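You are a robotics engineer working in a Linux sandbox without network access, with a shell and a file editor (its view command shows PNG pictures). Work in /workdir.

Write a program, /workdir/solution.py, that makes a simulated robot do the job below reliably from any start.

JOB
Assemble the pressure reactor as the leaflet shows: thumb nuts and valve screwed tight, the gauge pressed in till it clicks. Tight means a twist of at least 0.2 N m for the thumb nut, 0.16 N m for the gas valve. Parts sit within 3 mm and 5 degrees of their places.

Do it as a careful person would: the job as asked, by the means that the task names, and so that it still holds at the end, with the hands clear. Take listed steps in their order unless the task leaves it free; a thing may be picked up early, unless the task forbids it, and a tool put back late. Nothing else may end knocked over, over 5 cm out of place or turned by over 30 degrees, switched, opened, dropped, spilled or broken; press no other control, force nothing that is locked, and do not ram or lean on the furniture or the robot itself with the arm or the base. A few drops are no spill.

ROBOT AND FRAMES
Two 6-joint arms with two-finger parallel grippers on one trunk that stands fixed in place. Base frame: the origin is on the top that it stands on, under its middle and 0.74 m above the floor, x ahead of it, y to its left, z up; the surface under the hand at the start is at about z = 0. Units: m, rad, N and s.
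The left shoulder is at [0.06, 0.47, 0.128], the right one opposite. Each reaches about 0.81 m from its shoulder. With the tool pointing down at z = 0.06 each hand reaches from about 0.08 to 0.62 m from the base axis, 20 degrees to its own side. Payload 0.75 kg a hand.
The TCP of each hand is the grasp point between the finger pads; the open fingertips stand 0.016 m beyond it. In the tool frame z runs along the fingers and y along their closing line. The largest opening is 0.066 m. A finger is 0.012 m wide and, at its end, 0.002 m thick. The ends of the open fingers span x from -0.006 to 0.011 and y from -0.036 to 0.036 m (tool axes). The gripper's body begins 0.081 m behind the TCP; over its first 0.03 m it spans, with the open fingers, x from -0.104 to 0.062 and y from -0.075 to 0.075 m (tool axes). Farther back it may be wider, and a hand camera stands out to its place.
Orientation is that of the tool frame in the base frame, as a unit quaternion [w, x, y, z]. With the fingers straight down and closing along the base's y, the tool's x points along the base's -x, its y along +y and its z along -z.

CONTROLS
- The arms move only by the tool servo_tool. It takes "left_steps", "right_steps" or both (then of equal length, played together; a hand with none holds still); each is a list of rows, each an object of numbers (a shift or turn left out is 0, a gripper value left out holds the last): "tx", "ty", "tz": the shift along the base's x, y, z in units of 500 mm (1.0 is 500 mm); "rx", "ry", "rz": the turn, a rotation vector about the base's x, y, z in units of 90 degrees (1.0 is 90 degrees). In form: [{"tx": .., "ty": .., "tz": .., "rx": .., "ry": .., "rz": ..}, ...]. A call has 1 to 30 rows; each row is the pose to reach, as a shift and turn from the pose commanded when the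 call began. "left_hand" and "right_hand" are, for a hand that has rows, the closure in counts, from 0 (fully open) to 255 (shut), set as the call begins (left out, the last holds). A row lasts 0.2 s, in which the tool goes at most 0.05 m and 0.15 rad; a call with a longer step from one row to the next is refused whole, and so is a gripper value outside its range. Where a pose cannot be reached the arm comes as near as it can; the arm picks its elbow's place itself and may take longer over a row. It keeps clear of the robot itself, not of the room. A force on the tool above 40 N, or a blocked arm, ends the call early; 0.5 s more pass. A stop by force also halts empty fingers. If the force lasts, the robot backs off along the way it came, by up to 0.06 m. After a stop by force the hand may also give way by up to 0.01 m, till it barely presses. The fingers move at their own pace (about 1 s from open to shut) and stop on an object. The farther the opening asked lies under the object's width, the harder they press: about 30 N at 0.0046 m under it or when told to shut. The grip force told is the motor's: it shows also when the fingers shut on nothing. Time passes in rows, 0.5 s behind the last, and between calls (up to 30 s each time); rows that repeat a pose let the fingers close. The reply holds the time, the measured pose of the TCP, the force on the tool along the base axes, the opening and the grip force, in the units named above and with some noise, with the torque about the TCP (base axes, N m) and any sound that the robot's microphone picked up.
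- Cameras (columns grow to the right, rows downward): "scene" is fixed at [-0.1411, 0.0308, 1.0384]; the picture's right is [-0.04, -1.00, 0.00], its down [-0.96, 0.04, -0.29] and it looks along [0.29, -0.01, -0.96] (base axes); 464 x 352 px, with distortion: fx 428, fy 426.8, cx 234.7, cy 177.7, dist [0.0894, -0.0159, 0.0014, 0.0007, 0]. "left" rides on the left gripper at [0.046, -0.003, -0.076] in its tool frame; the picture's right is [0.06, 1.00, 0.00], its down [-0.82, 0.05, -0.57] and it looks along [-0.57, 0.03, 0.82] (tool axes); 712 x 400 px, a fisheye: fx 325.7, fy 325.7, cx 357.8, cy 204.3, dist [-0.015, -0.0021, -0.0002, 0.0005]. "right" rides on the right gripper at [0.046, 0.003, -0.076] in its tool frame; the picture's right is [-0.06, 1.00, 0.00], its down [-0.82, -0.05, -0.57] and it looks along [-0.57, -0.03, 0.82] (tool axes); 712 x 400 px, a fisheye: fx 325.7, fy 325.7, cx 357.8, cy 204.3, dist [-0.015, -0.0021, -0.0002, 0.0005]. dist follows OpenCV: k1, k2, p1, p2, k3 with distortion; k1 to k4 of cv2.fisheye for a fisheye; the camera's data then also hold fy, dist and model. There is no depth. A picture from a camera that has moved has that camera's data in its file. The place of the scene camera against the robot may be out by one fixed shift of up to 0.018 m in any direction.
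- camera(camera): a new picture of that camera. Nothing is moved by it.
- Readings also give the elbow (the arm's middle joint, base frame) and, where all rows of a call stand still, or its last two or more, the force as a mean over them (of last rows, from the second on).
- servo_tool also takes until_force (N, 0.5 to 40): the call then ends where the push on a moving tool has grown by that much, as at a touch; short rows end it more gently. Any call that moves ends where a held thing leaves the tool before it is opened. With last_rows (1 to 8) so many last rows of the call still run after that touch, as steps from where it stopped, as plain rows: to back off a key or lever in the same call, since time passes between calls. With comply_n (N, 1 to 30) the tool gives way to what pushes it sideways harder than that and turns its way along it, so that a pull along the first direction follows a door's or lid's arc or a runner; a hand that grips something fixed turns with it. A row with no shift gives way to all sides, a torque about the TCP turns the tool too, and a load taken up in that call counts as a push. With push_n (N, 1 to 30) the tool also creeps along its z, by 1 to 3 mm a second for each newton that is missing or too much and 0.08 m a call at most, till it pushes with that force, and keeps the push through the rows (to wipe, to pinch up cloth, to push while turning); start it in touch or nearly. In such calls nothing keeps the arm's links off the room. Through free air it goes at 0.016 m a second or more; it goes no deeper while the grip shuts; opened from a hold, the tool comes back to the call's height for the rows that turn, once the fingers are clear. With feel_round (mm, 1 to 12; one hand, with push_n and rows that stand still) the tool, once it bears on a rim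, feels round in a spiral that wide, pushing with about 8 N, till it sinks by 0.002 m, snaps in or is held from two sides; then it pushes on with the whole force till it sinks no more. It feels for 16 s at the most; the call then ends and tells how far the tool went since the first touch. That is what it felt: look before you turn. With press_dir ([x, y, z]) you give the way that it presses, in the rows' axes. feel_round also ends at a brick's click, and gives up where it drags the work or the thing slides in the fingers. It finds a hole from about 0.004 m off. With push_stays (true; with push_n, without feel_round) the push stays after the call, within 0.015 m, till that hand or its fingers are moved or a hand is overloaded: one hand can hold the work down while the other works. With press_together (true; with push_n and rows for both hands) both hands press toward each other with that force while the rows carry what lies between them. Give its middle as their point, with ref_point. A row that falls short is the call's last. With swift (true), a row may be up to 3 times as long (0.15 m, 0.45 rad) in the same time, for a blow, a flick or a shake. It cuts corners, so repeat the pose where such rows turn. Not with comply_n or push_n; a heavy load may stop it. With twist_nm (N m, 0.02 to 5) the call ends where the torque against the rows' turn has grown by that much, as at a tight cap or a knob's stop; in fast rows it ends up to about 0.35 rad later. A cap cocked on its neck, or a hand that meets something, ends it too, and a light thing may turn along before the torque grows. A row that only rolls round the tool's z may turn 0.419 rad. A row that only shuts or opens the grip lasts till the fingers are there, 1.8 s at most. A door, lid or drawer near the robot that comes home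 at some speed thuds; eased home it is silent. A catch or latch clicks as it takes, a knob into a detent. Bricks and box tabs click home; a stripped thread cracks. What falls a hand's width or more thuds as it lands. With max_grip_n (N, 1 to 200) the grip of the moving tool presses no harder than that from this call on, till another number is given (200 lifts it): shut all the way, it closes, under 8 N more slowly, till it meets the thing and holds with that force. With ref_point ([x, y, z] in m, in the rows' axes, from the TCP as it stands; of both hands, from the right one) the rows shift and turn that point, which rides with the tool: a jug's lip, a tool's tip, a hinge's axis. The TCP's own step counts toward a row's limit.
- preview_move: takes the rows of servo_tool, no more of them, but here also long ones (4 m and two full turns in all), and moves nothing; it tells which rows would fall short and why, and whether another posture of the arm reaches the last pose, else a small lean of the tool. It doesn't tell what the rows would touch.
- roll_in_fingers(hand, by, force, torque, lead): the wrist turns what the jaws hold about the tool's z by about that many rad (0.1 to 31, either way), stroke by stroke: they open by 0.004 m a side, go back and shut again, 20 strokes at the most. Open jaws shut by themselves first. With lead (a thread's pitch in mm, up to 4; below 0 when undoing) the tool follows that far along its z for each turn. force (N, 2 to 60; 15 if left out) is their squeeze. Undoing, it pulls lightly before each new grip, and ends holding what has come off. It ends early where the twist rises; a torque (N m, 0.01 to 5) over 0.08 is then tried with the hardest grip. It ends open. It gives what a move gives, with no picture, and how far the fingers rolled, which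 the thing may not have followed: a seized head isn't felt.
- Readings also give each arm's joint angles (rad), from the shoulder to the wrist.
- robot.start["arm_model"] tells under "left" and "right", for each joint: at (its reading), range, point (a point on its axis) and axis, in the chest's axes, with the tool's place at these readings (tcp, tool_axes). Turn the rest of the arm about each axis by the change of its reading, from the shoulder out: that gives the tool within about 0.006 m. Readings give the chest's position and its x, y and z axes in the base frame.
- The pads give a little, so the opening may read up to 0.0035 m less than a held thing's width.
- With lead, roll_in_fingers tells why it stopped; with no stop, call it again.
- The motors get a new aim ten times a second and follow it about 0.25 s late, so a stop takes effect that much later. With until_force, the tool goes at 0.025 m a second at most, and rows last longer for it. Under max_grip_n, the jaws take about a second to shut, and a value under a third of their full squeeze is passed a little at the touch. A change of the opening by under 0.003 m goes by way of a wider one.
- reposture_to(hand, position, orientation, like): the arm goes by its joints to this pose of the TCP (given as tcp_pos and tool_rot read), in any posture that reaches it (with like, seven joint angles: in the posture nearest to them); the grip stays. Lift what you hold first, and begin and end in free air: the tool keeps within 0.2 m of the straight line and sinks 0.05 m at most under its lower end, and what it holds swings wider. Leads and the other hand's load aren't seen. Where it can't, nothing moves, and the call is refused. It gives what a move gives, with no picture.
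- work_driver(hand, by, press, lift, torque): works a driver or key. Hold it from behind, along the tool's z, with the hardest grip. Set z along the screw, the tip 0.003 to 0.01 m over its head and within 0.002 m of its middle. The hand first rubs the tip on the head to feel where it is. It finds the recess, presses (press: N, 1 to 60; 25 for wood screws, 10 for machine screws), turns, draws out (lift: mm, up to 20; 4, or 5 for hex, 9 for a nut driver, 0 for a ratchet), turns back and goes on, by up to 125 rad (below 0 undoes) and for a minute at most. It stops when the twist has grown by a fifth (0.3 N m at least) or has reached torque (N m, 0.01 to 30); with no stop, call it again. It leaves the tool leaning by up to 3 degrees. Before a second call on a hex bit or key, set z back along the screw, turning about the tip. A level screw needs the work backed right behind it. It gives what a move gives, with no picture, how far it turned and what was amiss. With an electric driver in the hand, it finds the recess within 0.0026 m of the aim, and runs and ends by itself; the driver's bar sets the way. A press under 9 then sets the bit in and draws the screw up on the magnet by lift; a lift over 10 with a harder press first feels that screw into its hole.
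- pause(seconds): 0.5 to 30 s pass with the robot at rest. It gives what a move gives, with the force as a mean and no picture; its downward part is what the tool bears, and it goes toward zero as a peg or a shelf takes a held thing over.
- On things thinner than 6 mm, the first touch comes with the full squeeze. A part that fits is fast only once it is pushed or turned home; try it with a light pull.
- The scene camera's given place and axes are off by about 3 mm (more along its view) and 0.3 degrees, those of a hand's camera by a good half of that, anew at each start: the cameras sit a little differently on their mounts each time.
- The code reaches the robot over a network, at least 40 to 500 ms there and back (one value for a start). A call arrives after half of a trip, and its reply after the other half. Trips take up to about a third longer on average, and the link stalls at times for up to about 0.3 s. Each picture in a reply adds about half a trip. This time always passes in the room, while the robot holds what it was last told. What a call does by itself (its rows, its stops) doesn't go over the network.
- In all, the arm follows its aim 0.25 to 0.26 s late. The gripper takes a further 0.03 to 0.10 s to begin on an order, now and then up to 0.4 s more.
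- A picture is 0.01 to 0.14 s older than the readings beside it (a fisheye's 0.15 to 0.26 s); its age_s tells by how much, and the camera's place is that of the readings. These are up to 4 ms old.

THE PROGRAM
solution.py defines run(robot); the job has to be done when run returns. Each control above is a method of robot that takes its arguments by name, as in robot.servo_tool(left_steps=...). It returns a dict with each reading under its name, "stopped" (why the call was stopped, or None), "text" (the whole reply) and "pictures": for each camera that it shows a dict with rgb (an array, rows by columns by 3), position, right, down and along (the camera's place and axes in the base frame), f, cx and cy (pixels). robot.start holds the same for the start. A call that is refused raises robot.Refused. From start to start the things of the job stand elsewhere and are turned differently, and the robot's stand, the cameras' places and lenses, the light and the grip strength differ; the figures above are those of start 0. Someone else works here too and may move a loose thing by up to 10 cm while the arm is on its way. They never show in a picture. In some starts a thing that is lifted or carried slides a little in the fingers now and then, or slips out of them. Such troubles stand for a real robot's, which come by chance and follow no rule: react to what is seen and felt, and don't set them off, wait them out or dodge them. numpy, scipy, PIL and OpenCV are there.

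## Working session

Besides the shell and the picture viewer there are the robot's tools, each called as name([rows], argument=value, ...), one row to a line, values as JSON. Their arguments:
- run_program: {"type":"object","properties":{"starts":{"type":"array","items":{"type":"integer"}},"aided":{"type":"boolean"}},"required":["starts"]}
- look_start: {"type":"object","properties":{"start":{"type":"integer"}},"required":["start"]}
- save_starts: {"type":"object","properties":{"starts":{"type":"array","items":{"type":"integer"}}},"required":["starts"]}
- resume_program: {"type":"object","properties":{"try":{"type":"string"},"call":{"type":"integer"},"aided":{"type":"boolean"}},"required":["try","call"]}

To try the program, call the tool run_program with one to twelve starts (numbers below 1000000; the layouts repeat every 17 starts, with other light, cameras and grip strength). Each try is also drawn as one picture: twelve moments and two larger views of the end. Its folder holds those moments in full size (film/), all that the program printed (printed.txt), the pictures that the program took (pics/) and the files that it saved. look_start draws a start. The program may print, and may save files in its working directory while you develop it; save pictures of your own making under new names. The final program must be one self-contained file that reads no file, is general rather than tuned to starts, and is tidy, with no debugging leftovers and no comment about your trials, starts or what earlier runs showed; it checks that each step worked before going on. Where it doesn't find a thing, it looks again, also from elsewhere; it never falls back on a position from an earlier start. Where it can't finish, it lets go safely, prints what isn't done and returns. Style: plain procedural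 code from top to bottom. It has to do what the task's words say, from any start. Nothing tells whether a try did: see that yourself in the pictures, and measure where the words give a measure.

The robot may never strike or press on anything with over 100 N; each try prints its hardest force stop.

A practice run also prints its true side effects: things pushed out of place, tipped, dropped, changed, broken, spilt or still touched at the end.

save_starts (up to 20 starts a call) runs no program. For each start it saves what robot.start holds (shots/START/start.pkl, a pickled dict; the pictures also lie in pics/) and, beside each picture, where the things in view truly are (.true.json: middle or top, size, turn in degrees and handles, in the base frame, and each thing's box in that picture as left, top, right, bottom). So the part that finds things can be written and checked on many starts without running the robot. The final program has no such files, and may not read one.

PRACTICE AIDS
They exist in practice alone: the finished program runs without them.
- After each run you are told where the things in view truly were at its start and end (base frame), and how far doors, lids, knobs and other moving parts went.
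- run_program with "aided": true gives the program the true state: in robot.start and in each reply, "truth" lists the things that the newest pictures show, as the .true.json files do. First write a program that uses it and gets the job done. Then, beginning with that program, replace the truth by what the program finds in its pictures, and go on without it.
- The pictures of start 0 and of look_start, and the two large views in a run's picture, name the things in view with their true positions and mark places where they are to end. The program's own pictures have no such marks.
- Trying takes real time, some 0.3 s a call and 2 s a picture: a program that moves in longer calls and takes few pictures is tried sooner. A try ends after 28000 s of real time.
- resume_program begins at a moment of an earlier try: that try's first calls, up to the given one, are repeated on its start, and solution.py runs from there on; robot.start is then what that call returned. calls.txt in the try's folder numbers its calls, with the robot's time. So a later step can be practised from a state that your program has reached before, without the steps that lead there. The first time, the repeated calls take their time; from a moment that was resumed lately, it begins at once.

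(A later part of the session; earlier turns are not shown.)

```bash
cd /workdir && awk '$1>=362 && $1<=684' runs/036_start127/log.txt | grep -v "CHECKPOINT\|glide" | sed 's/TRUE [a-z]* nut//; s/ c[0-9]* / /' | cut -c1-190 | awk 'NR<=48 || NR>150'
```

```text
362 t663   fit#90 [92, 93] reactor m0.79 n1087 d[ 1.1 -0.7  0.9] r[-0.4 -0.2 -0.3] e[0.2 0.2 0.1]
362 t663   fit#91 [92, 93] nut m0.86 n183 d[-0.4  0.1  0.2] r[ 0.2 -1.7  2.2] e[0.1 0.1 0.1]
362 t663   fit#92 [92, 93] nut m0.33 n185 d[-1.3 -0.1 -1.7] r[ 0.1 -1.8 -0. ] e[0.3 0.1 0.2]
362 t663 INSPECT fourth nut [  0.4   0.2 134.2] tilt 1.7 yaw 2.0
362 t663 STEP g ('fourth nut',) True
362 t663 SCREW first nut 0.08
363 t668   travel right [ 170.9 -309.   269.1] [ 0.9  1.  -0.9]
366 t680   travel left [318.8  13.8 204.8] [ 0.7 -2.1  3.4]
367 t680   fit#93 [94] reactor m0.83 n432 d[ 0.2  0.5 -2.4] r[ 0.1 -0.4 -0.3] e[0.2 0.3 0.1]
368 t683   settle left 1 [-0.4 -0.7  0.6] [0.  0.2 0.1]  [3.5, -5.3, 1.2]
369 t684   grip left 24.8 25.2 33.1 True
370 t688   spin 5.40 felt 0.037 lag 0.48 turned 0.0 [  0.5  -0.3 147.4] [1.3, -1.2, 5.0] 24.8  [0.314, 0.019, 0.149] yaw 114.0 tilt 0 z [0.133, 0.164]  90.0 tilt 0 z [0.118, 0.16]
373 t693   spin -5.40 felt -0.021 lag -0.64 turned 5.4 [ -1.6  -0.3 147.4] [-2.4, 4.4, -2.2] 41.5  [0.314, 0.019, 0.149] yaw 114.0 tilt 0 z [0.133, 0.164]  90.0 tilt 0 z [0.118, 0.16]
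374 t694   settle left 1 [-0.8  0.1 -0.5] [-0.2  0.3  0.6]  [-2.2, 3.0, -0.6]
375 t695   grip left 24.5 25.2 33.1 True
376 t699   spin 5.40 felt 0.009 lag 0.97 turned 5.4 [ -0.2  -0.  147.5] [-1.5, 1.7, -4.0] 24.8  [0.314, 0.019, 0.148] yaw 164.0 tilt 0 z [0.132, 0.163]  90.0 tilt 0 z [0.118, 0.16]
379 t705   spin -5.39 felt 0.019 lag -0.38 turned 10.8 [ -1.7   0.4 146.3] [-0.8, 1.0, -1.5] 41.8  [0.314, 0.019, 0.148] yaw 164.0 tilt 0 z [0.132, 0.163]  90.0 tilt 0 z [0.118, 0.16]
381 t706   settle left 2 [ 0.1 -0.6  1.5] [-0.5 -0.   0.5]  [-3.5, 6.1, -2.8]
382 t707   grip left 24.7 25.2 32.8 True
383 t711   spin 5.41 felt 0.055 lag 0.77 turned 10.8 [  0.1  -0.3 148.4] [2.5, -3.6, 3.4] 24.7  [0.314, 0.019, 0.147] yaw -145.0 tilt 0 z [0.131, 0.162]  90.0 tilt 0 z [0.118, 0.16]
386 t717   spin -5.39 felt -0.019 lag -0.73 turned 16.2 [ -1.   -0.3 149.8] [-0.4, 0.1, 0.4] 41.9  [0.314, 0.019, 0.147] yaw -146.0 tilt 0 z [0.131, 0.162]  90.0 tilt 0 z [0.118, 0.16]
388 t718   settle left 2 [-0.2  0.8 -1.2] [ 0.1 -0.1  0.5]  [-3.0, 6.0, -1.2]
389 t719   grip left 24.6 25.2 33.3 True
390 t723   spin 5.39 felt -0.003 lag 0.75 turned 16.2 [ -0.8   0.3 145.6] [1.7, -5.0, 5.8] 24.4  [0.314, 0.019, 0.146] yaw -93.0 tilt 0 z [0.13, 0.161]  90.0 tilt 0 z [0.118, 0.16]
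393 t729   spin -5.39 felt 0.017 lag -0.55 turned 21.6 [ -1.7   0.1 145.1] [0.2, -0.2, -0.8] 41.6  [0.314, 0.019, 0.146] yaw -93.0 tilt 0 z [0.13, 0.161]  90.0 tilt 0 z [0.118, 0.16]
394 t730   settle left 1 [-0.8  0.2  0.9] [-0.2  0.1  0.5]  [-3.3, 5.8, -2.2]
395 t731   grip left 25.0 25.2 33.4 True
396 t735   spin 5.40 felt 0.043 lag 0.74 turned 21.6 [ -0.7   0.3 147.6] [1.1, -3.5, 6.5] 25.0  [0.314, 0.019, 0.145] yaw -42.0 tilt 0 z [0.129, 0.16]  90.0 tilt 0 z [0.118, 0.16]
399 t740   spin -5.39 felt 0.001 lag -0.60 turned 26.9 [ -2.2   0.9 148. ] [-2.1, 1.5, -1.2] 41.7  [0.314, 0.019, 0.145] yaw -42.0 tilt 0 z [0.129, 0.16]  90.0 tilt 0 z [0.118, 0.16]
400 t741   settle left 1 [-0.6  0.2  0.4] [-0.5  0.2  0.7]  [-2.1, 4.8, -2.5]
401 t742   grip left 24.6 25.2 33.2 True
402 t745   spin 3.05 felt 0.054 lag 0.92 turned 26.9 [  0.4  -1.3 148.2] [2.1, -4.3, 0.4] 24.6  [0.314, 0.019, 0.144] yaw 145.0 tilt 0 z [0.129, 0.16]  90.0 tilt 0 z [0.118, 0.16]
403 t746   spin 0.90 felt 0.020 lag 0.66 turned 30.0 [ -0.3  -1.2 147.9] [0.8, -1.2, 6.4] 24.6  [0.314, 0.019, 0.144] yaw 93.0 tilt 0 z [0.128, 0.159]  90.0 tilt 0 z [0.118, 0.16]
404 t748   spin 0.90 felt 0.013 lag 0.85 turned 30.9 [ -1.   -0.4 147.5] [-1.4, 3.4, -0.1] 24.8  [0.314, 0.019, 0.144] yaw 41.0 tilt 0 z [0.128, 0.159]  90.0 tilt 0 z [0.118, 0.16]
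405 t749   spin 0.56 felt 0.041 lag 0.69 turned 31.8 [ -0.8   0.2 147.2] [3.3, -5.5, 7.3] 24.8  [0.314, 0.019, 0.144] yaw 8.0 tilt 0 z [0.128, 0.159]  90.0 tilt 0 z [0.118, 0.16]
408 t754   spin -5.41 felt 0.019 lag -0.75 turned 32.4 [ -1.6   0.4 146.8] [1.7, -2.3, 0.3] 41.7  [0.314, 0.019, 0.144] yaw 8.0 tilt 0 z [0.128, 0.159]  90.0 tilt 0 z [0.118, 0.16]
409 t755   settle left 1 [-0.4  0.   1.1] [-1.1 -0.2  0.6]  [-2.5, 5.3, -1.5]
410 t756   grip left 24.7 25.2 33.3 True
411 t758   spin 0.90 felt 0.050 lag 0.73 turned 32.4 [  1.2   0.8 148.6] [5.0, -5.5, 0.0] 24.7  [0.314, 0.019, 0.143] yaw -40.0 tilt 0 z [0.128, 0.159]  90.0 tilt 0 z [0.118, 0.16]
412 t759   spin 0.90 felt 0.014 lag 0.72 turned 33.2 [  1.9  -0.6 148.2] [5.8, -8.5, 1.8] 24.9  [0.314, 0.019, 0.143] yaw -92.0 tilt 0 z [0.128, 0.159]  90.0 tilt 0 z [0.118, 0.16]
413 t760   spin 0.90 felt 0.040 lag 0.62 turned 34.1 [  1.   -1.8 148.2] [1.7, -4.6, 1.6] 24.9  [0.314, 0.019, 0.143] yaw -144.0 tilt 0 z [0.128, 0.159]  90.0 tilt 0 z [0.118, 0.16]
414 t762   spin 0.90 felt 0.016 lag 0.67 turned 35.0 [ -0.2  -1.9 147.4] [2.3, -3.1, 9.1] 24.6  [0.314, 0.019, 0.143] yaw 165.0 tilt 0 z [0.127, 0.158]  90.0 tilt 0 z [0.118, 0.16]
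415 t763   spin 0.90 felt 0.048 lag 0.92 turned 35.9 [ -1.3  -1.  147.2] [-1.0, 2.2, 4.0] 25.0  [0.314, 0.019, 0.143] yaw 114.0 tilt 0 z [0.127, 0.158]  90.0 tilt 0 z [0.118, 0.16]
416 t764   spin 0.90 felt 0.010 lag 0.82 turned 36.8 [ -1.    0.4 146.9] [1.8, -2.5, 7.7] 25.0  [0.314, 0.019, 0.142] yaw 62.0 tilt 0 z [0.127, 0.158]  90.0 tilt 0 z [0.118, 0.16]
419 t770   spin -5.39 felt -0.029 lag -0.21 turned 37.7 [ -1.6   0.5 146.6] [1.9, -2.5, 1.2] 42.0  [0.314, 0.019, 0.142] yaw 62.0 tilt 0 z [0.127, 0.158]  90.0 tilt 0 z [0.118, 0.16]
421 t772   settle left 2 [-0.3 -0.3  0.6] [-1.   0.   0.4]  [-4.0, 6.3, -1.8]
422 t773   grip left 24.6 25.2 32.7 True
423 t774   spin 0.90 felt 0.111 lag 1.23 turned 37.7 [  1.    0.3 148.3] [3.7, -6.5, -3.3] 24.6  [0.314, 0.019, 0.142] yaw 13.0 tilt 0 z [0.127, 0.158] 91.0 tilt 1 z [0.117, 0.162]
565 t1035   spin -5.38 felt -0.019 lag -0.77 turned 16.2 [  0.2  -0.9 146. ] [0.0, -2.7, 0.8] 41.4  [0.256, 0.019, 0.147] yaw -158.0 tilt 0 z [0.131, 0.162]  89.0 tilt 0 z [0.118, 0.16]
568 t1037   settle left 3 [-0.8 -0.   0. ] [0.  0.  0.3]  [-2.8, 5.3, -2.9]
569 t1038   grip left 24.7 25.2 33.2 True
570 t1042   spin 5.39 felt 0.053 lag 0.97 turned 16.2 [ -0.   -0.7 147.1] [-0.2, -1.4, 3.1] 24.7  [0.256, 0.019, 0.146] yaw -105.0 tilt 0 z [0.13, 0.161]  89.0 tilt 0 z [0.118, 0.16]
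573 t1048   spin -5.39 felt -0.062 lag -0.32 turned 21.5 [  0.1   0.2 147.7] [0.8, -0.5, 0.3] 41.8  [0.256, 0.019, 0.146] yaw -105.0 tilt 0 z [0.13, 0.161]  89.0 tilt 0 z [0.118, 0.16]
573 t1048   settle left 0 [ 0.   0.9 -0.3] [0.  0.  0.1]  [0.8, -0.5, 0.3]
574 t1049   grip left 24.6 25.2 33.3 True
575 t1053   spin 5.40 felt 0.059 lag 0.94 turned 21.5 [ -0.3  -0.4 147. ] [-0.2, -0.3, 3.0] 24.5  [0.256, 0.019, 0.145] yaw -52.0 tilt 0 z [0.129, 0.16]  89.0 tilt 0 z [0.118, 0.16]
578 t1059   spin -5.39 felt 0.032 lag -0.61 turned 26.9 [ -0.3  -0.6 147.3] [1.2, -2.5, 1.6] 41.5  [0.256, 0.019, 0.145] yaw -52.0 tilt 0 z [0.129, 0.16]  89.0 tilt 0 z [0.118, 0.16]
578 t1059   settle left 0 [-0.2 -0.  -0.7] [-0.5  0.2  0.1]  [1.2, -2.5, 1.6]
579 t1060   grip left 24.6 25.2 33.1 True
580 t1062   spin 3.07 felt 0.046 lag 0.89 turned 26.9 [  0.4  -1.8 146.6] [1.3, -5.4, 4.5] 24.6  [0.256, 0.019, 0.144] yaw 132.0 tilt 0 z [0.129, 0.16]  89.0 tilt 0 z [0.118, 0.16]
581 t1064   spin 0.90 felt 0.010 lag 0.84 turned 30.0 [ -0.1  -1.6 146.3] [0.3, 0.1, 3.8] 24.6  [0.256, 0.019, 0.144] yaw 80.0 tilt 0 z [0.128, 0.159]  89.0 tilt 0 z [0.118, 0.16]
582 t1065   spin 0.90 felt 0.017 lag 0.65 turned 30.9 [ -0.3  -1.  146.1] [-1.4, 2.4, -0.3] 24.6  [0.256, 0.019, 0.144] yaw 28.0 tilt 0 z [0.128, 0.159]  89.0 tilt 0 z [0.118, 0.16]
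583 t1066   spin 0.54 felt 0.044 lag 0.65 turned 31.8 [ -0.1  -0.6 145.8] [-0.9, 0.6, 2.0] 24.6  [0.256, 0.019, 0.144] yaw -3.0 tilt 0 z [0.128, 0.159]  89.0 tilt 0 z [0.118, 0.16]
586 t1072   spin -5.40 felt 0.003 lag -0.69 turned 32.3 [ -0.2  -1.2 146.2] [0.9, -2.6, 0.8] 41.5  [0.256, 0.019, 0.144] yaw -3.0 tilt 0 z [0.128, 0.159]  89.0 tilt 0 z [0.118, 0.16]
588 t1073   settle left 2 [0.2 0.5 0. ] [-0.6  0.1  0.7]  [-1.6, 5.8, -1.6]
589 t1074   grip left 24.4 25.2 32.6 True
590 t1076   spin 0.90 felt 0.028 lag 0.47 turned 32.3 [  1.   -0.6 148.1] [1.4, -3.8, -3.4] 24.4  [0.256, 0.019, 0.143] yaw -54.0 tilt 0 z [0.128, 0.159]  89.0 tilt 0 z [0.118, 0.16]
591 t1077   spin 0.90 felt 0.043 lag 0.72 turned 33.2 [  1.2  -1.2 147.9] [1.9, -5.2, 4.5] 24.8  [0.256, 0.019, 0.143] yaw -106.0 tilt 0 z [0.128, 0.159]  89.0 tilt 0 z [0.118, 0.16]
592 t1079   spin 0.90 felt 0.020 lag 0.73 turned 34.1 [  0.8  -1.6 147.8] [0.4, -2.1, 3.0] 24.5  [0.256, 0.019, 0.143] yaw -158.0 tilt 0 z [0.128, 0.159]  89.0 tilt 0 z [0.118, 0.16]
593 t1080   spin 0.90 felt 0.000 lag 0.90 turned 35.0 [  0.1  -1.7 147.3] [0.9, -3.3, 8.0] 24.5  [0.256, 0.019, 0.143] yaw 151.0 tilt 0 z [0.127, 0.158]  89.0 tilt 0 z [0.118, 0.16]
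594 t1082   spin 0.90 felt 0.025 lag 0.34 turned 35.9 [ -0.2  -1.1 146.9] [0.0, -0.2, 4.1] 24.5  [0.256, 0.019, 0.143] yaw 98.0 tilt 0 z [0.127, 0.158]  89.0 tilt 0 z [0.118, 0.16]
595 t1083   spin 0.90 felt 0.088 lag 0.71 turned 36.8 [  0.2  -0.6 146.8] [-0.7, 2.7, 0.8] 24.5  [0.256, 0.019, 0.143] yaw 47.0 tilt 0 z [0.127, 0.158]  89.0 tilt 0 z [0.118, 0.16]
598 t1086 STEP g ('fourth nut', 0.08) True
598 t1086 SCREW first nut 0.17
600 t1099   travel left [317.6  17.7 201.5] [1.3 1.4 1.4]
601 t1099   fit#97 [98] reactor m0.85 n368 d[0.2 0.6 0. ] r[ 0.1 -0.4 -0.3] e[0.2 0.3 0.1]
603 t1102   settle left 2 [-0.2 -0.6 -0.5] [-0.3 -0.1  0.3]  [4.0, -5.9, 1.2]
604 t1103   grip left 24.5 25.2 32.9 True
605 t1104   spin 0.40 felt 0.200 lag 1.20 turned 38.6 [  0.   -1.4 146.3] [0.9, -3.8, 3.0] 24.6  [0.314, 0.019, 0.142] yaw 14.0 tilt 0 z [0.127, 0.158]  89.0 tilt 0 z [0.118, 0.16]
608 t1108 STEP g ('first nut', 0.17) True
608 t1108 SCREW second nut 0.17
609 t1113   travel left [171.8 309.2 268.8] [ 1.8 -0.8 -1.1]
612 t1123   travel right [259.3 -41.5 202.7] [ 1.5 -0.3  3.1]
613 t1123   fit#98 [99] reactor m0.90 n318 d[-0.7  2.   0.4] r[ 0.6  0.4 -0.3] e[0.4 0.4 0.2]
615 t1126   settle right 2 [-0.6  0.2 -0.8] [0.  0.  0.1]  [-0.6, 1.5, 1.8]
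616 t1127   grip right 24.8 25.2 32.7 True
617 t1128   spin 0.40 felt 0.128 lag 0.75 turned 37.4 [  0.   -0.1 146.4] [1.7, 0.7, 1.5] 24.8  [0.256, -0.039, 0.142] yaw -95.0 tilt 0 z [0.127, 0.158]  89.0 tilt 0 z [0.118, 0.16]
618 t1129   spin 0.25 felt 0.320 lag 1.70 turned 37.8 [  0.1  -0.  146.5] [1.8, 0.9, 5.4] 24.8  [0.256, -0.039, 0.142] yaw -109.0 tilt 0 z [0.127, 0.158]  89.0 tilt 0 z [0.118, 0.16]
621 t1132 STEP g ('second nut', 0.17) True
621 t1132 SCREW third nut 0.17
622 t1135   travel right [316.9 -41.4 201.4] [0.1 0.5 1.3]
623 t1135   fit#99 [100] reactor m0.78 n479 d[0.4 0.4 1. ] r[ 0.1 -0.1 -0.4] e[0.1 0.2 0.1]
624 t1137   settle right 1 [-0.3 -0.8 -0.7] [-0.1  0.1 -0.1]  [3.4, 5.7, 0.7]
625 t1138   grip right 24.7 25.2 33.3 True
626 t1139   spin 0.40 felt 0.270 lag 1.19 turned 38.6 [ -0.5  -0.2 147.1] [1.5, 0.8, 2.1] 24.8  [0.314, -0.039, 0.142] yaw 22.0 tilt 0 z [0.127, 0.158]  89.0 tilt 0 z [0.118, 0.16]
629 t1143 STEP g ('third nut', 0.17) True
629 t1143 SCREW fourth nut 0.17
631 t1151   travel right [ 169.7 -308.8  268.4] [-0.3  1.2 -1.6]
633 t1157   travel left [259.2  16.3 202.1] [-0.5 -0.4  0.8]
634 t1157   fit#100 [101] reactor m0.82 n321 d[-1.   0.3 -0.5] r[-0.1  0.  -0. ] e[0.3 0.5 0.2]
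636 t1160   settle left 2 [ 0.3  0.6 -0.4] [-0.1 -0.1  0.2]  [2.6, -5.2, 2.6]
637 t1161   grip left 24.9 25.2 33.2 True
638 t1162   spin 0.40 felt 0.200 lag 0.96 turned 37.7 [  1.2   0.6 147.8] [1.4, -4.0, 7.0] 24.9  [0.256, 0.019, 0.142] yaw 25.0 tilt 0 z [0.127, 0.158]  89.0 tilt 0 z [0.118, 0.16]
641 t1165 STEP g ('fourth nut', 0.17) True
641 t1165 SCREW first nut 0.26
642 t1168   travel left [317.6  17.5 200.1] [1.2 1.3 0.1]
643 t1168   fit#101 [102] reactor m0.84 n372 d[-0.1  0.3  0.1] r[ 0.1 -0.4 -0.3] e[0.2 0.3 0.1]
644 t1170   settle left 1 [-0.2  0.1 -0.6] [0.  0.  0.2]  [3.7, -6.3, 1.6]
645 t1171   grip left 24.5 25.2 32.3 True
646 t1172   spin 0.40 felt 0.201 lag 1.22 turned 39.0 [  0.7   0.6 147.5] [1.4, -1.5, 1.0] 24.6  [0.314, 0.019, 0.142] yaw 14.0 tilt 0 z [0.127, 0.158]  89.0 tilt 0 z [0.118, 0.16]
647 t1173   spin 0.35 felt 0.212 lag 1.45 turned 39.4 [  1.3   0.6 147.5] [0.9, -0.9, 0.9] 24.7  [0.314, 0.019, 0.142] yaw 14.0 tilt 0 z [0.127, 0.158]  89.0 tilt 0 z [0.118, 0.16]
648 t1174   spin 0.29 felt 0.327 lag 1.86 turned 39.7 [  2.1   0.8 147.6] [1.5, 0.0, 0.3] 24.7  [0.314, 0.019, 0.142] yaw 14.0 tilt 0 z [0.127, 0.158]  89.0 tilt 0 z [0.118, 0.16]
651 t1177 STEP g ('first nut', 0.26) True
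651 t1177 SCREW second nut 0.26
652 t1181   travel left [171.8 309.4 268.7] [ 1.7 -0.6 -1.2]
655 t1191   travel right [258.  -42.2 203.1] [ 0.5 -0.7  3.3]
656 t1191   fit#102 [103] reactor m0.91 n311 d[-0.6  1.7  0.6] r[ 0.6  0.3 -0.3] e[0.4 0.4 0.2]
658 t1193   settle right 2 [ 0.7 -0.3 -0.5] [0.1 0.  0. ]  [-0.2, 0.7, 2.1]
659 t1194   grip right 24.5 25.2 32.8 True
660 t1196   spin 0.40 felt 0.451 lag 2.28 turned 38.0 [  1.6   0.7 146.7] [2.3, 3.6, 3.0] 24.5  [0.256, -0.039, 0.142] yaw -119.0 tilt 0 z [0.127, 0.158]  89.0 tilt 0 z [0.118, 0.16]
663 t1199 STEP g ('second nut', 0.26) True
663 t1199 SCREW third nut 0.26
664 t1201   travel right [317.1 -42.8 200.7] [ 0.3 -0.7  0.4]
665 t1201   fit#103 [104] reactor m0.78 n478 d[0.3 0.1 0.7] r[ 0.  -0.  -0.3] e[0.1 0.2 0.1]
667 t1204   settle right 2 [-0.  -0.6 -1.4] [ 0.2 -0.  -0. ]  [0.0, 0.3, -1.7]
668 t1205   grip right 24.6 25.2 32.8 True
669 t1206   spin 0.40 felt 0.241 lag 1.41 turned 39.0 [  1.2   0.6 147.6] [2.3, 3.2, 5.7] 25.0  [0.314, -0.039, 0.142] yaw 22.0 tilt 0 z [0.127, 0.158]  89.0 tilt 0 z [0.118, 0.16]
670 t1207   spin 0.20 felt 0.382 lag 1.83 turned 39.3 [  1.4   0.5 147.6] [2.3, 1.4, 2.1] 25.0  [0.314, -0.039, 0.142] yaw 22.0 tilt 0 z [0.127, 0.158]  89.0 tilt 0 z [0.118, 0.16]
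673 t1211 STEP g ('third nut', 0.26) True
673 t1211 SCREW fourth nut 0.26
674 t1218   travel right [ 171.3 -309.3  269.4] [ 1.3  0.7 -0.7]
676 t1225   travel left [257.7  15.4 202.5] [-2.  -1.   1.5]
677 t1225   fit#104 [105] reactor m0.82 n325 d[-0.6 -0.1 -0.8] r[-0.1 -0.1  0. ] e[0.3 0.4 0.2]
679 t1227   settle left 2 [-0.2  0.1  1.1] [-0.4 -0.2  0. ]  [1.6, -4.3, 1.9]
680 t1228   grip left 24.6 25.2 33.2 True
681 t1230   spin 0.40 felt 0.359 lag 1.65 turned 38.1 [  0.3  -1.  149. ] [1.4, -4.4, 5.0] 24.6  [0.256, 0.019, 0.142] yaw 15.0 tilt 0 z [0.127, 0.158]  89.0 tilt 0 z [0.118, 0.16]
684 t1233 STEP g ('fourth nut', 0.26) True
684 t1233 PUT_ON valve
684 t1233 PLAN valve right w 25.2 open 41.2 slant 12 at [ 219.8 -193.7   43.5] relay None
684 t1233 PICK valve
```

```bash
cd /workdir && f(){ awk -v a=$2 -v b=$3 '$1>=a && $1<=b' runs/036_start$1/log.txt | grep -v "CHECKPOINT\|glide\|travel\|fit#\|STEP" | sed 's/TRUE [a-z]* nut//; s/ c[0-9]* / /; s/ t[0-9]* / /; s/z \[[0-9., ]*\]//g; s/\[0\.[0-9]*, -*0\.[0-9]*, 0\.1[0-9]*\]//; s/  */ /g' | cut -c1-170; }; f 128 620 741;  echo; f 130 625 752 | grep -v settle
```

```text
620 SCREW first nut 0.17
629 settle left 6 [-0.6 -0.8 0.9] [-0.2 -0.2 0.1] [1.7, -2.3, -0.7]
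630 grip left 24.5 25.2 26.0 True
631 spin 0.40 felt 0.172 lag 0.85 turned 38.6 [ -1. -4.5 151. ] [0.8, -6.9, 5.8] 23.9 yaw -83.0 tilt 0 89.0 tilt 0 
634 SCREW second nut 0.17
641 settle right 2 [ 0.4 -1.1 -0.4] [-0.1 -0.1 0.2] [-1.0, -2.4, -0.9]
642 grip right 24.7 25.2 25.9 True
643 spin 0.40 felt 0.095 lag 0.56 turned 36.8 [ -0.4 -0.5 147.5] [1.0, 0.1, 5.3] 24.7 yaw 90.0 tilt 0 89.0 tilt 0 
644 spin 0.40 felt 0.182 lag 1.24 turned 37.2 [ 0.4 -0.4 147.5] [1.7, 1.7, 5.2] 24.7 yaw 73.0 tilt 0 89.0 tilt 0 
647 SCREW third nut 0.17
652 settle right 3 [-0.4 1.1 0.4] [ 0.3 -0.1 -0.1] [3.1, 5.4, 1.7]
653 grip right 24.7 25.2 25.6 True
654 spin 0.40 felt 0.155 lag 1.06 turned 37.7 [ -1. -0.2 148.7] [1.6, 0.4, 1.9] 24.7 yaw -144.0 tilt 0 89.0 tilt 0 
655 spin 0.20 felt 0.222 lag 1.03 turned 38.1 [ -0.1 -0. 148.4] [2.7, 0.6, 2.5] 24.6 yaw -147.0 tilt 0 89.0 tilt 0 
658 SCREW fourth nut 0.17
664 settle left 2 [0.3 0.4 0. ] [0.2 0. 0.2] [3.0, -6.0, 1.0]
665 grip left 25.0 25.2 25.8 True
666 spin 0.40 felt 0.318 lag 1.44 turned 37.7 [ 0.8 0.4 147.7] [-0.7, -0.1, 0.5] 24.9 yaw -148.0 tilt 0 89.0 tilt 0 
669 SCREW first nut 0.26
672 settle left 1 [ 0.4 0.2 -1.2] [ 0.1 0.2 -0.1] [4.8, -7.0, 1.6]
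673 grip left 24.5 25.2 26.3 True
674 spin 0.40 felt 0.172 lag 1.21 turned 39.0 [ 0.2 -0.1 144.8] [1.0, -2.0, 2.6] 24.7 yaw -83.0 tilt 0 89.0 tilt 0 
675 spin 0.40 felt 0.174 lag 1.12 turned 39.4 [ -0.2 -0.4 143.6] [0.0, -2.1, 6.1] 24.7 yaw -83.0 tilt 0 89.0 tilt 0 
676 spin 0.40 felt 0.200 lag 1.40 turned 39.8 [ -3.2 -1.3 143.3] [-3.9, 2.3, 0.6] 24.6 yaw -83.0 tilt 0 89.0 tilt 0 
677 spin 0.36 felt 0.264 lag 1.64 turned 40.2 [ -7.9 -0.2 143.3] [-6.8, 8.2, 6.3] 22.4 yaw -83.0 tilt 0 89.0 tilt 0 
680 SCREW second nut 0.26
688 settle right 3 [-0.5 -0.5 -1.2] [-0.2 0.1 0.1] [-0.9, -1.3, -1.8]
689 grip right 24.8 25.2 26.0 True
690 spin 0.40 felt 0.308 lag 1.48 turned 37.6 [ 0.3 -0.1 148.1] [0.2, -1.9, 0.2] 24.8 yaw 56.0 tilt 0 89.0 tilt 0 
693 SCREW third nut 0.26
696 settle right 1 [ 1. -0.5 1. ] [ 0. -0. -0.1] [4.0, 6.3, 1.6]
697 grip right 25.2 25.2 26.3 True
698 spin 0.40 felt 0.300 lag 1.32 turned 38.3 [ 2.4 0.4 148. ] [2.1, 0.7, 1.3] 25.1 yaw -153.0 tilt 0 89.0 tilt 0 
701 SCREW fourth nut 0.26
707 settle left 1 [-0.6 0.6 0.8] [-0.1 0.1 0.1] [1.3, -2.7, -0.2]
708 grip left 24.8 25.2 26.4 True
709 spin 0.40 felt 0.148 lag 1.10 turned 38.1 [ 0.6 -0.1 148.1] [0.0, -0.7, 0.6] 24.8 yaw -155.0 tilt 0 89.0 tilt 0 
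710 spin 0.40 felt 0.150 lag 1.12 turned 38.5 [ -0.9 -1.2 146.8] [-0.7, -0.4, 0.8] 24.8 yaw -155.0 tilt 0 89.0 tilt 0 
711 spin 0.40 felt 0.232 lag 1.39 turned 38.9 [ -4.3 -1.5 146.3] [-4.1, 3.0, 7.9] 24.4 yaw -155.0 tilt 0 89.0 tilt 0 
712 spin 0.20 felt 0.122 lag 0.85 turned 39.3 [ -7.3 -0.7 146.2] [-2.1, 2.1, 8.7] 23.4 yaw -155.0 tilt 0 89.0 tilt 0 
713 spin 0.40 felt 0.165 lag 1.05 turned 39.5 [-11.7 3.5 146.4] [-6.7, 16.5, 8.6] 19.7 yaw -155.0 tilt 0 89.0 tilt 0 
716 SETBACK in screw the fingers slid off the fourth nut
716 PRINT Setback: the fingers slid off the fourth nut.
717 SCREW fourth nut 0.26
721 settle left 2 [-0.9 0.2 -0.9] [ 0.1 -0. 0.2] [1.3, -3.6, -0.1]
722 grip left 24.7 25.2 25.9 True
723 spin 0.40 felt 0.141 lag 1.01 turned 39.9 [ -0.2 -1.3 147.3] [-0.7, -1.6, 0.3] 24.7 yaw -155.0 tilt 0 89.0 tilt 0 
724 spin 0.40 felt 0.243 lag 1.36 turned 40.3 [ -3.9 -4. 147.5] [-0.3, -4.8, 4.4] 24.1 yaw -155.0 tilt 0 89.0 tilt 0 
725 spin 0.20 felt 0.051 lag 0.93 turned 40.7 [ -6.8 -4.3 147.4] [-4.3, 5.3, 4.2] 22.9 yaw -156.0 tilt 0 89.0 tilt 0 
726 spin 0.40 felt 0.114 lag 1.20 turned 40.9 [-18.4 -2.8 146.6] [-9.5, 4.5, 2.0] 5.9 yaw -155.0 tilt 0 89.0 tilt 0 
727 TEXT servo_tool ['stopped in row 1 (left hand): the held thing left the tool; the commanded pose is now the measured one']
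727 SETBACK in send a part slipped out of the fingers
727 PRINT Setback: a part slipped out of the fingers.
728 SCREW fourth nut 0.26
733 settle left 2 [-0.4 0.1 -1.2] [ 0.1 -0. 0.1] [2.1, -3.8, 0.5]
734 grip left 24.7 25.2 26.0 True
735 spin 0.40 felt 0.161 lag 1.13 turned 41.3 [ 0.5 0.2 145.8] [2.3, -4.8, 5.1] 24.7 yaw -155.0 tilt 0 89.0 tilt 0 
736 spin 0.40 felt 0.138 lag 0.78 turned 41.6 [ 0.3 0.1 145.2] [1.0, -2.0, 1.8] 24.7 yaw -156.0 tilt 0 89.0 tilt 0 
737 spin 0.40 felt 0.160 lag 1.18 turned 42.1 [ -0.4 0. 143.7] [0.2, -1.7, 3.8] 24.7 yaw -156.0 tilt 0 89.0 tilt 0 
738 spin 0.40 felt 0.305 lag 1.47 turned 42.4 [ -3.7 0.6 143.4] [-5.6, 6.7, 8.0] 24.6 yaw -156.0 tilt 0 89.0 tilt 0 
741 PUT_ON valve
741 PLAN valve right w 18.0 open 34.0 slant 48 at [ 21.7 -233. 12.9] relay None
741 PICK valve

625 SCREW first nut 0.17
631 grip left 24.7 25.2 32.6 True
632 spin 0.40 felt 0.150 lag 0.97 turned 38.8 [ -1.5 -3.2 146.5] [0.3, -4.3, 7.6] 24.2 yaw -174.0 tilt 0 91.0 tilt 1 
633 spin 0.20 felt 0.179 lag 0.82 turned 39.2 [ -3.8 -5.3 146.7] [-0.9, -0.9, 7.7] 23.1 yaw -174.0 tilt 0 91.0 tilt 1 
636 SCREW second nut 0.17
640 grip left 24.7 25.2 32.5 True
641 spin 0.40 felt 0.018 lag 0.61 turned 26.9 [ -0.4 0.1 147.5] [0.2, -1.1, 4.5] 24.7 yaw 78.0 tilt 0 91.0 tilt 1 
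642 spin 0.40 felt 0.007 lag 0.54 turned 27.3 [ -0.5 0.2 147.4] [0.9, -2.2, 4.1] 24.7 yaw 54.0 tilt 0 91.0 tilt 1 
643 spin 0.40 felt 0.030 lag 0.59 turned 27.7 [ -0.5 0.2 147.3] [0.5, -1.4, 4.0] 24.7 yaw 31.0 tilt 0 91.0 tilt 1 
644 spin 0.40 felt 0.041 lag 0.37 turned 28.1 [ -0.7 0.4 147.3] [0.4, -0.7, 3.5] 24.7 yaw 8.0 tilt 0 91.0 tilt 1 
645 spin 0.40 felt 0.009 lag 0.52 turned 28.5 [ -0.5 0.5 147.2] [0.1, -0.4, 3.2] 24.6 yaw -15.0 tilt 0 91.0 tilt 1 
646 spin 0.40 felt 0.034 lag 0.63 turned 28.9 [ -0.5 0.5 147. ] [1.3, -4.1, 4.3] 24.6 yaw -38.0 tilt 0 91.0 tilt 1 
647 spin 0.40 felt 0.057 lag 0.63 turned 29.3 [ -0.4 0.4 146.9] [1.5, -3.0, 7.5] 24.1 yaw -61.0 tilt 0 91.0 tilt 1 
648 spin 0.40 felt 0.089 lag 0.76 turned 29.7 [ -0.1 0.3 146.6] [1.2, -2.2, 3.1] 24.2 yaw -84.0 tilt 0 91.0 tilt 1 
649 spin 0.40 felt 0.023 lag 0.74 turned 30.1 [ -0.2 0.1 146.3] [2.2, -3.2, 6.5] 24.7 yaw -107.0 tilt 0 91.0 tilt 1 
650 spin 0.40 felt 0.014 lag 0.78 turned 30.5 [ -0.2 0.1 146.1] [1.6, -1.2, 8.0] 24.8 yaw -131.0 tilt 0 91.0 tilt 1 
651 spin 0.40 felt 0.035 lag 0.41 turned 30.9 [ -0.2 0.2 146.1] [0.7, -2.6, 5.0] 24.9 yaw -154.0 tilt 0 91.0 tilt 1 
652 spin 0.40 felt 0.046 lag 0.52 turned 31.3 [ -0.1 0.1 146. ] [-0.2, -2.1, 4.2] 24.9 yaw -178.0 tilt 0 91.0 tilt 1 
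653 spin 0.40 felt 0.005 lag 0.53 turned 31.7 [ -0.1 0.1 145.8] [0.0, -1.4, 5.1] 24.8 yaw 158.0 tilt 0 91.0 tilt 1 
654 spin 0.21 felt 0.049 lag 0.65 turned 32.1 [ -0.1 0.2 145.7] [1.4, -1.5, 1.1] 24.9 yaw 146.0 tilt 0 91.0 tilt 1 
657 spin -5.40 felt -0.013 lag -0.61 turned 32.3 [ -0.1 -0.2 145.7] [0.4, -1.9, 1.2] 41.8 yaw 146.0 tilt 0 91.0 tilt 1 
660 grip left 24.8 25.2 33.6 True
661 spin 0.40 felt 0.054 lag 0.82 turned 32.3 [ -0.7 -0.3 147.6] [0.9, 0.0, 4.7] 24.8 yaw 124.0 tilt 0 91.0 tilt 1 
662 spin 0.40 felt 0.054 lag 0.67 turned 32.7 [ -0.9 -0.1 147.7] [0.4, -1.2, 8.1] 24.8 yaw 101.0 tilt 0 91.0 tilt 1 
663 spin 0.40 felt 0.033 lag 0.55 turned 33.1 [ -1. 0.2 147.6] [-0.7, 1.8, 5.3] 24.8 yaw 77.0 tilt 0 91.0 tilt 1 
664 spin 0.40 felt 0.037 lag 0.83 turned 33.5 [ -1. 0.2 147.1] [0.6, -0.9, 5.5] 24.8 yaw 55.0 tilt 0 91.0 tilt 1 
665 spin 0.40 felt 0.086 lag 0.89 turned 33.9 [ -0.9 0.4 147. ] [1.2, -0.7, 7.9] 24.8 yaw 32.0 tilt 0 91.0 tilt 1 
666 spin 0.40 felt 0.090 lag 0.75 turned 34.3 [ -0.7 0.8 146.9] [0.2, -0.7, 0.9] 24.8 yaw 8.0 tilt 0 91.0 tilt 1 
667 spin 0.40 felt 0.110 lag 0.88 turned 34.7 [ -0.4 0.8 146.6] [1.1, -1.2, 2.2] 24.8 yaw -15.0 tilt 0 91.0 tilt 0 
668 spin 0.36 felt 0.024 lag 1.03 turned 35.1 [ -0.2 0.9 146.4] [2.3, -2.7, 3.1] 24.8 yaw -35.0 tilt 0 91.0 tilt 0 
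669 spin 0.40 felt 0.142 lag 0.96 turned 35.5 [ 0.2 0.7 146.3] [1.1, -4.0, 2.3] 24.7 yaw -58.0 tilt 0 91.0 tilt 0 
670 spin 0.20 felt 0.125 lag 0.90 turned 35.9 [ 0.2 0.6 146.1] [1.3, -3.2, 7.2] 24.8 yaw -69.0 tilt 0 91.0 tilt 0 
671 spin 0.27 felt 0.181 lag 0.99 turned 36.1 [ 0.4 0.5 145.9] [2.0, -4.0, 4.8] 25.2 yaw -85.0 tilt 0 -91.0 tilt 0 
674 SCREW third nut 0.17
679 grip left 24.5 25.2 33.0 True
680 spin 0.40 felt 0.028 lag 0.58 turned 34.3 [ -0.3 0.3 146.9] [2.3, -4.1, 5.5] 24.5 yaw 146.0 tilt 0 -91.0 tilt 0 
681 spin 0.40 felt 0.063 lag 0.61 turned 34.7 [ -0.5 0.3 146.8] [0.1, -0.8, 0.5] 24.5 yaw 123.0 tilt 0 -91.0 tilt 0 
682 spin 0.40 felt 0.032 lag 0.42 turned 35.1 [ -0.7 0.5 146.8] [2.6, -3.3, 6.0] 24.5 yaw 100.0 tilt 0 -91.0 tilt 0 
683 spin 0.40 felt 0.016 lag 0.41 turned 35.5 [ -0.7 0.5 146.7] [1.2, -2.4, 5.0] 24.5 yaw 77.0 tilt 0 -91.0 tilt 0 
684 spin 0.40 felt 0.025 lag 0.03 turned 35.9 [ -0.7 0.7 146.6] [0.6, -4.2, 5.3] 24.5 yaw 54.0 tilt 0 -91.0 tilt 0 
685 spin 0.40 felt 0.016 lag 0.59 turned 36.3 [ -0.6 0.7 146.6] [0.8, -0.2, 2.0] 24.5 yaw 31.0 tilt 0 -91.0 tilt 0 
686 spin 0.40 felt 0.040 lag 0.67 turned 36.7 [ -0.5 0.9 146.3] [0.6, -3.3, 1.7] 24.5 yaw 8.0 tilt 0 -91.0 tilt 0 
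687 spin 0.40 felt 0.242 lag 1.45 turned 37.1 [ -0.3 0.9 146.1] [1.6, -2.3, 0.6] 24.5 yaw -13.0 tilt 0 -91.0 tilt 0 
690 SCREW fourth nut 0.17
696 grip left 24.9 25.2 32.7 True
697 spin 0.40 felt 0.058 lag 0.61 turned 35.9 [ -0.7 0.2 146.7] [-1.0, 0.8, 5.2] 24.9 yaw -68.0 tilt 0 -91.0 tilt 0 
698 spin 0.40 felt 0.047 lag 0.56 turned 36.3 [ -0.7 0.4 146.6] [-0.9, -0.9, 8.0] 24.9 yaw -91.0 tilt 0 -91.0 tilt 0 
699 spin 0.40 felt 0.008 lag 0.75 turned 36.7 [ -0.7 0.4 146.4] [-0.2, 0.8, 5.2] 24.9 yaw -114.0 tilt 0 -91.0 tilt 0 
700 spin 0.40 felt 0.066 lag 0.67 turned 37.1 [ -0.7 0.5 146.4] [-0.7, -1.3, 8.3] 24.9 yaw -136.0 tilt 0 -91.0 tilt 0 
701 spin 0.40 felt 0.149 lag 0.91 turned 37.5 [ -0.6 0.5 146.3] [0.1, -0.1, 1.1] 24.9 yaw -158.0 tilt 0 -91.0 tilt 0 
702 spin 0.20 felt 0.187 lag 0.88 turned 37.9 [ -0.1 0. 146. ] [1.0, -1.4, 7.6] 24.8 yaw -165.0 tilt 0 -91.0 tilt 0 
705 SCREW first nut 0.26
712 grip left 24.6 25.2 32.9 True
713 spin 0.40 felt 0.179 lag 1.09 turned 39.4 [ -0.4 0.1 147.1] [1.4, -3.2, 6.6] 24.7 yaw -168.0 tilt 0 -91.0 tilt 0 
714 spin 0.40 felt 0.238 lag 1.52 turned 39.8 [ -1.7 -0.9 146.3] [-1.1, -2.4, 6.7] 24.7 yaw -168.0 tilt 0 -91.0 tilt 0 
715 spin 0.20 felt 0.159 lag 1.02 turned 40.2 [ -4. -1.8 146.3] [-0.8, -0.9, 8.4] 24.3 yaw -168.0 tilt 0 -91.0 tilt 0 
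716 spin 0.40 felt 0.420 lag 2.34 turned 40.4 [ -9.4 -1.3 146.4] [-5.4, 6.4, 7.5] 22.2 yaw -168.0 tilt 0 -91.0 tilt 0 
719 SCREW second nut 0.26
724 grip left 24.6 25.2 33.0 True
725 spin 0.40 felt 0.022 lag 0.31 turned 36.3 [ -1. -0.1 148. ] [-0.7, -1.9, 4.6] 24.6 yaw -107.0 tilt 0 -91.0 tilt 0 
726 spin 0.40 felt 0.209 lag 1.49 turned 36.7 [ -1.2 0.1 147.9] [0.4, -1.6, 6.8] 24.6 yaw -129.0 tilt 0 -91.0 tilt 0 
727 spin 0.30 felt 0.239 lag 1.77 turned 37.1 [ -1.3 0.4 147.8] [0.9, -3.1, 8.4] 24.6 yaw -146.0 tilt 0 -91.0 tilt 0 
728 spin 0.20 felt 0.294 lag 1.78 turned 37.4 [ -1. 0.6 147.8] [1.5, -2.8, 6.0] 24.7 yaw -157.0 tilt 0 -91.0 tilt 0 
731 SCREW third nut 0.26
735 grip left 24.7 25.2 32.7 True
736 spin 0.40 felt -0.001 lag 0.64 turned 37.5 [ -0.7 -0. 147.6] [1.2, -2.7, 3.5] 24.7 yaw -11.0 tilt 0 -91.0 tilt 0 
737 spin 0.40 felt 0.237 lag 1.56 turned 37.9 [ -0.6 -0.1 147.6] [1.3, -3.2, 6.7] 24.7 yaw -33.0 tilt 0 -91.0 tilt 0 
738 spin 0.20 felt 0.378 lag 1.94 turned 38.2 [ -0.6 -0. 147.4] [1.1, -3.6, 6.1] 24.8 yaw -42.0 tilt 0 -91.0 tilt 0 
741 SCREW fourth nut 0.26
745 grip left 24.5 25.2 33.0 True
746 spin 0.40 felt 0.177 lag 1.14 turned 38.1 [ -0.1 0.5 146.7] [0.1, -1.9, 5.9] 24.5 yaw -177.0 tilt 0 -91.0 tilt 0 
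747 spin 0.40 felt 0.178 lag 1.42 turned 38.5 [ -0.6 0.2 146.5] [0.3, -1.1, 2.0] 24.6 yaw 179.0 tilt 0 -91.0 tilt 0 
748 spin 0.40 felt 0.169 lag 1.07 turned 38.9 [ -2.9 -0.5 146.3] [-3.7, 3.7, 5.4] 24.5 yaw 179.0 tilt 0 -91.0 tilt 0 
749 spin 0.40 felt 0.309 lag 1.60 turned 39.3 [ -6. 1. 146.2] [-5.0, 8.7, 8.1] 24.0 yaw 179.0 tilt 0 -91.0 tilt 0 
752 PUT_ON valve
752 PLAN valve right w 25.2 open 41.2 slant 12 at [ 243.7 -218.9 44.5] relay None
752 PICK valve
```

```bash
cd /workdir && f(){ awk -v a=$2 -v b=$3 '$1>=a && $1<=b' runs/036_start$1/log.txt | grep -v "CHECKPOINT\|travel\|fit#\|STEP" | sed 's/TRUE valve//; s/ c[0-9]* / /; s/ t[0-9]* / /; s/  */ /g; s/\] [-0-9.]* tilt [0-9]* z \[0.11[0-9], 0.16[0-9]*\]/]/' | cut -c1-170; }; f 127 690 806
```

```text
692 settle right 1 [ 1.4 -0.3 -0.4] [-0.4 -0.4 -0.7] [-0.2, -1.3, -2.5]
694 settle right 2 [ 0.1 -0.1 -0.6] [-0.1 -0.1 0.2] [-0.2, -0.2, 2.0]
695 grip right 25.3 25.2 32.7 True
696 glide right [-1. 0.1 -1.9] [0.2, 0.5, -4.9] 25.3 
696 INSERT right valve
698 settle right 1 [-0.4 0.6 -1.9] [-0.3 0.3 -0.1] seat [ -0.4 0.6 174.1] tilt 0.4 [3.6, 6.9, 0.9]
704 MEASURE valve seat [ 0.4 -0.5 175.2] tilt 2.1
705 settle right 1 [-0.2 0.1 0.5] [ 0.2 -0.2 -0.2] seat [ -0.2 0.1 167.5] tilt 0.3 [-3.1, -6.1, -5.2]
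707 MEASURE valve seat [ -0.2 0.1 166.2] tilt 0.7
708 nudge seat [ -0.3 -0. 164.5] tilt 0.5 [-1.5, -4.0, -3.4] [0.293, -0.009, 0.195] yaw 0.0 tilt 0 z [0.165, 0.226]
709 nudge seat [ -0.8 0.1 162.5] tilt 0.5 [-1.4, -3.9, -2.7] [0.293, -0.009, 0.193] yaw 0.0 tilt 1 z [0.163, 0.224]
710 nudge seat [ -0.1 0.1 161.6] tilt 0.6 [-0.9, -1.8, -1.6] [0.293, -0.009, 0.193] yaw 0.0 tilt 1 z [0.162, 0.223]
711 nudge seat [ -0.2 0.3 157.6] tilt 1.0 [-1.8, -3.4, -2.6] [0.293, -0.009, 0.188] yaw 0.0 tilt 1 z [0.158, 0.219]
712 nudge seat [ -0. 0.2 157.3] tilt 1.0 [0.4, -0.3, -0.6] [0.293, -0.009, 0.188] yaw 0.0 tilt 1 z [0.157, 0.219]
713 nudge seat [ -1. -0.8 153.5] tilt 1.3 [-0.8, 1.5, 8.2] [0.293, -0.01, 0.185] yaw 0.0 tilt 0 z [0.155, 0.215]
716 glide right [-0.8 -0.1 0.8] [-2.1, -7.1, -3.1] 37.8 
718 INSPECT valve [ -0.3 -0.2 154.4] tilt 0.4 yaw 0.1
718 SCREW valve 0.08
724 settle right 3 [-0.1 0.5 0.3] [ 0.4 -0.3 -0.1] [3.0, 5.4, 2.0]
725 grip right 25.3 25.2 32.7 True
726 spin 4.71 felt 0.045 lag 0.97 turned 0.0 [ 0.4 -0.4 180.3] [2.9, 5.3, 3.0] 25.3 [0.284, -0.002, 0.183] yaw 92.0 tilt 0 z [0.153, 0.214]
729 glide right [ 0.6 -0.7 1.4] [-2.6, -6.9, -3.9] 41.6 
730 spin -3.14 felt -0.030 lag -0.36 turned 4.7 [ 1.5 -1.4 206.5] [0.1, 0.9, 0.4] 41.6 [0.284, -0.002, 0.183] yaw 91.0 tilt 0 z [0.153, 0.213]
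733 settle right 3 [-0.1 -0.6 -1.5] [-0.4 0.2 0.2] [0.9, 0.1, -1.6]
734 grip right 25.5 25.2 32.9 True
735 spin 3.15 felt 0.070 lag 0.75 turned 4.7 [ 0.3 0.4 179.4] [1.6, 2.9, 0.5] 25.5 [0.285, -0.018, 0.183] yaw -89.0 tilt 0 z [0.153, 0.213]
738 glide right [-0.7 0.2 0.4] [-2.4, -6.5, -2.9] 41.3 
739 spin -3.15 felt -0.040 lag -0.55 turned 7.8 [ -0.1 0.2 201.5] [0.8, 2.8, 1.2] 41.3 [0.285, -0.018, 0.183] yaw -89.0 tilt 0 z [0.153, 0.213]
741 settle right 2 [ 0.3 -0.3 1.2] [ 0. -0.1 0. ] [0.0, -1.8, -2.1]
742 grip right 25.7 25.2 33.0 True
743 spin 3.14 felt 0.024 lag 0.68 turned 7.8 [ 0.6 -0.6 182.4] [-0.3, 0.6, -0.3] 25.7 [0.284, -0.002, 0.182] yaw 91.0 tilt 0 z [0.152, 0.212]
746 glide right [-0.2 -0.4 2.2] [-3.7, -7.0, -2.4] 41.2 
747 spin -3.16 felt 0.000 lag -0.24 turned 11.0 [ 1. -1.4 204.6] [-2.5, -4.0, -2.8] 41.2 [0.285, -0.002, 0.182] yaw 91.0 tilt 0 z [0.152, 0.212]
751 settle right 4 [-0.4 -0.1 -0.1] [-0. 0. -0.1] [3.1, 7.7, 1.7]
752 grip right 25.5 25.2 33.2 True
753 spin 1.03 felt 0.028 lag 0.84 turned 11.0 [ -0. -0.5 180.7] [2.4, 4.8, 2.8] 25.5 [0.291, -0.005, 0.182] yaw 32.0 tilt 0 z [0.152, 0.212]
754 spin 0.90 felt 0.043 lag 0.98 turned 12.0 [ -0. -0.3 180.4] [1.5, 3.0, 0.5] 25.5 [0.292, -0.012, 0.182] yaw -19.0 tilt 0 z [0.152, 0.212]
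755 spin 0.90 felt 0.032 lag 0.85 turned 12.9 [ 0.2 0.2 180.3] [1.9, 2.5, 6.8] 25.5 [0.287, -0.017, 0.181] yaw -71.0 tilt 0 z [0.151, 0.211]
756 spin 0.33 felt 0.054 lag 0.86 turned 13.8 [ 0.4 0.1 180.1] [1.1, 1.5, 7.1] 25.5 [0.285, -0.018, 0.181] yaw -90.0 tilt 0 z [0.151, 0.211]
759 glide right [-0.9 -0.4 2.1] [-2.7, -6.3, -3.7] 41.4 
760 spin -3.15 felt -0.010 lag -0.60 turned 14.1 [ 0.2 -0.7 203.9] [1.0, 3.2, 2.0] 41.4 [0.285, -0.018, 0.181] yaw -90.0 tilt 0 z [0.151, 0.211]
761 settle right 1 [ 0.1 0.7 -1.2] [-0.4 0.3 0. ] [4.0, 7.1, 2.0]
762 grip right 25.3 25.2 33.1 True
763 spin 0.90 felt 0.009 lag 0.56 turned 14.1 [ 1.3 0.3 179.7] [3.2, 3.1, 3.9] 25.3 [0.278, -0.015, 0.181] yaw -141.0 tilt 0 z [0.151, 0.211]
764 spin 0.90 felt 0.048 lag 0.93 turned 15.0 [ 1.6 -0.3 179.5] [-1.8, -4.6, 1.1] 25.3 [0.277, -0.008, 0.181] yaw 168.0 tilt 0 z [0.151, 0.211]
765 spin 0.90 felt 0.011 lag 0.77 turned 15.9 [ 0.9 -1.1 179.2] [1.0, 2.9, 7.5] 25.3 [0.281, -0.003, 0.181] yaw 116.0 tilt 0 z [0.151, 0.211]
766 spin 0.45 felt 0.049 lag 0.75 turned 16.8 [ 0.5 -1.2 179. ] [-0.9, -0.9, 1.5] 25.3 [0.285, -0.002, 0.18] yaw 90.0 tilt 0 z [0.15, 0.211]
769 glide right [0.4 0.6 2.4] [-3.1, -6.2, -3.1] 41.4 
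770 spin -3.16 felt -0.030 lag -0.62 turned 17.3 [ 0.8 0.1 199.8] [2.1, 5.7, 2.9] 41.4 [0.285, -0.002, 0.18] yaw 90.0 tilt 0 z [0.15, 0.21]
772 settle right 2 [-1.1 0.5 0.4] [ 0.4 -0. 0.1] [4.0, 7.2, 2.4]
773 grip right 25.3 25.2 33.3 True
774 spin 0.90 felt 0.034 lag 0.64 turned 17.3 [ 0. -0.6 181.4] [1.7, 2.8, -0.3] 25.3 [0.291, -0.005, 0.18] yaw 39.0 tilt 0 z [0.15, 0.21]
775 spin 0.90 felt 0.327 lag 1.88 turned 18.1 [ -0.2 -0.2 181. ] [2.7, 5.4, 7.6] 25.3 [0.293, -0.011, 0.18] yaw -11.0 tilt 0 z [0.15, 0.21]
778 glide right [-0.1 0.5 1.1] [-3.4, -7.1, -2.5] 41.3 
778 SCREW valve 0.21
783 settle right 2 [-0.5 -0.3 -0.3] [ 0.2 -0.1 0.2] [1.4, 1.8, 0.8]
784 grip right 25.5 25.2 33.7 True
785 spin 0.40 felt 1.071 lag 4.36 turned 19.0 [ -1.8 1.2 180.5] [3.6, 6.7, 8.1] 28.6 [0.292, -0.012, 0.18] yaw -16.0 tilt 0 z [0.15, 0.21]
788 glide right [-0.8 -0.7 1. ] [-3.9, -6.3, -3.7] 41.4 
788 SETBACK in screw the fingers slid off the valve
788 PRINT Setback: the fingers slid off the valve.
789 SCREW valve 0.21
792 settle right 1 [ 1.1 -0.5 -0.8] [-0.3 0.2 -0.3] [3.1, 7.6, 3.0]
793 grip right 28.2 25.2 33.0 True
794 spin 0.40 felt 1.457 lag 5.88 turned 19.3 [ 5. -2.9 180.3] [2.0, -7.8, 0.7] 31.8 [0.292, -0.012, 0.18] yaw -16.0 tilt 0 z [0.15, 0.21]
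797 glide right [-1.1 -0.1 0.8] [-1.9, -6.2, -3.0] 41.6 
797 SETBACK in screw the fingers slid off the valve
797 PRINT Setback: the fingers slid off the valve.
798 SCREW valve 0.21
802 settle right 2 [-0.2 -0. -1.1] [ 0.1 0.2 -0. ] [4.1, 6.2, 2.0]
803 grip right 34.3 25.2 33.0 False
806 glide right [-0.4 0.5 1.6] [-2.7, -6.8, -2.5] 41.0 
806 SETBACK in screw the fingers missed the valve
806 PRINT Setback: the fingers missed the valve.
```

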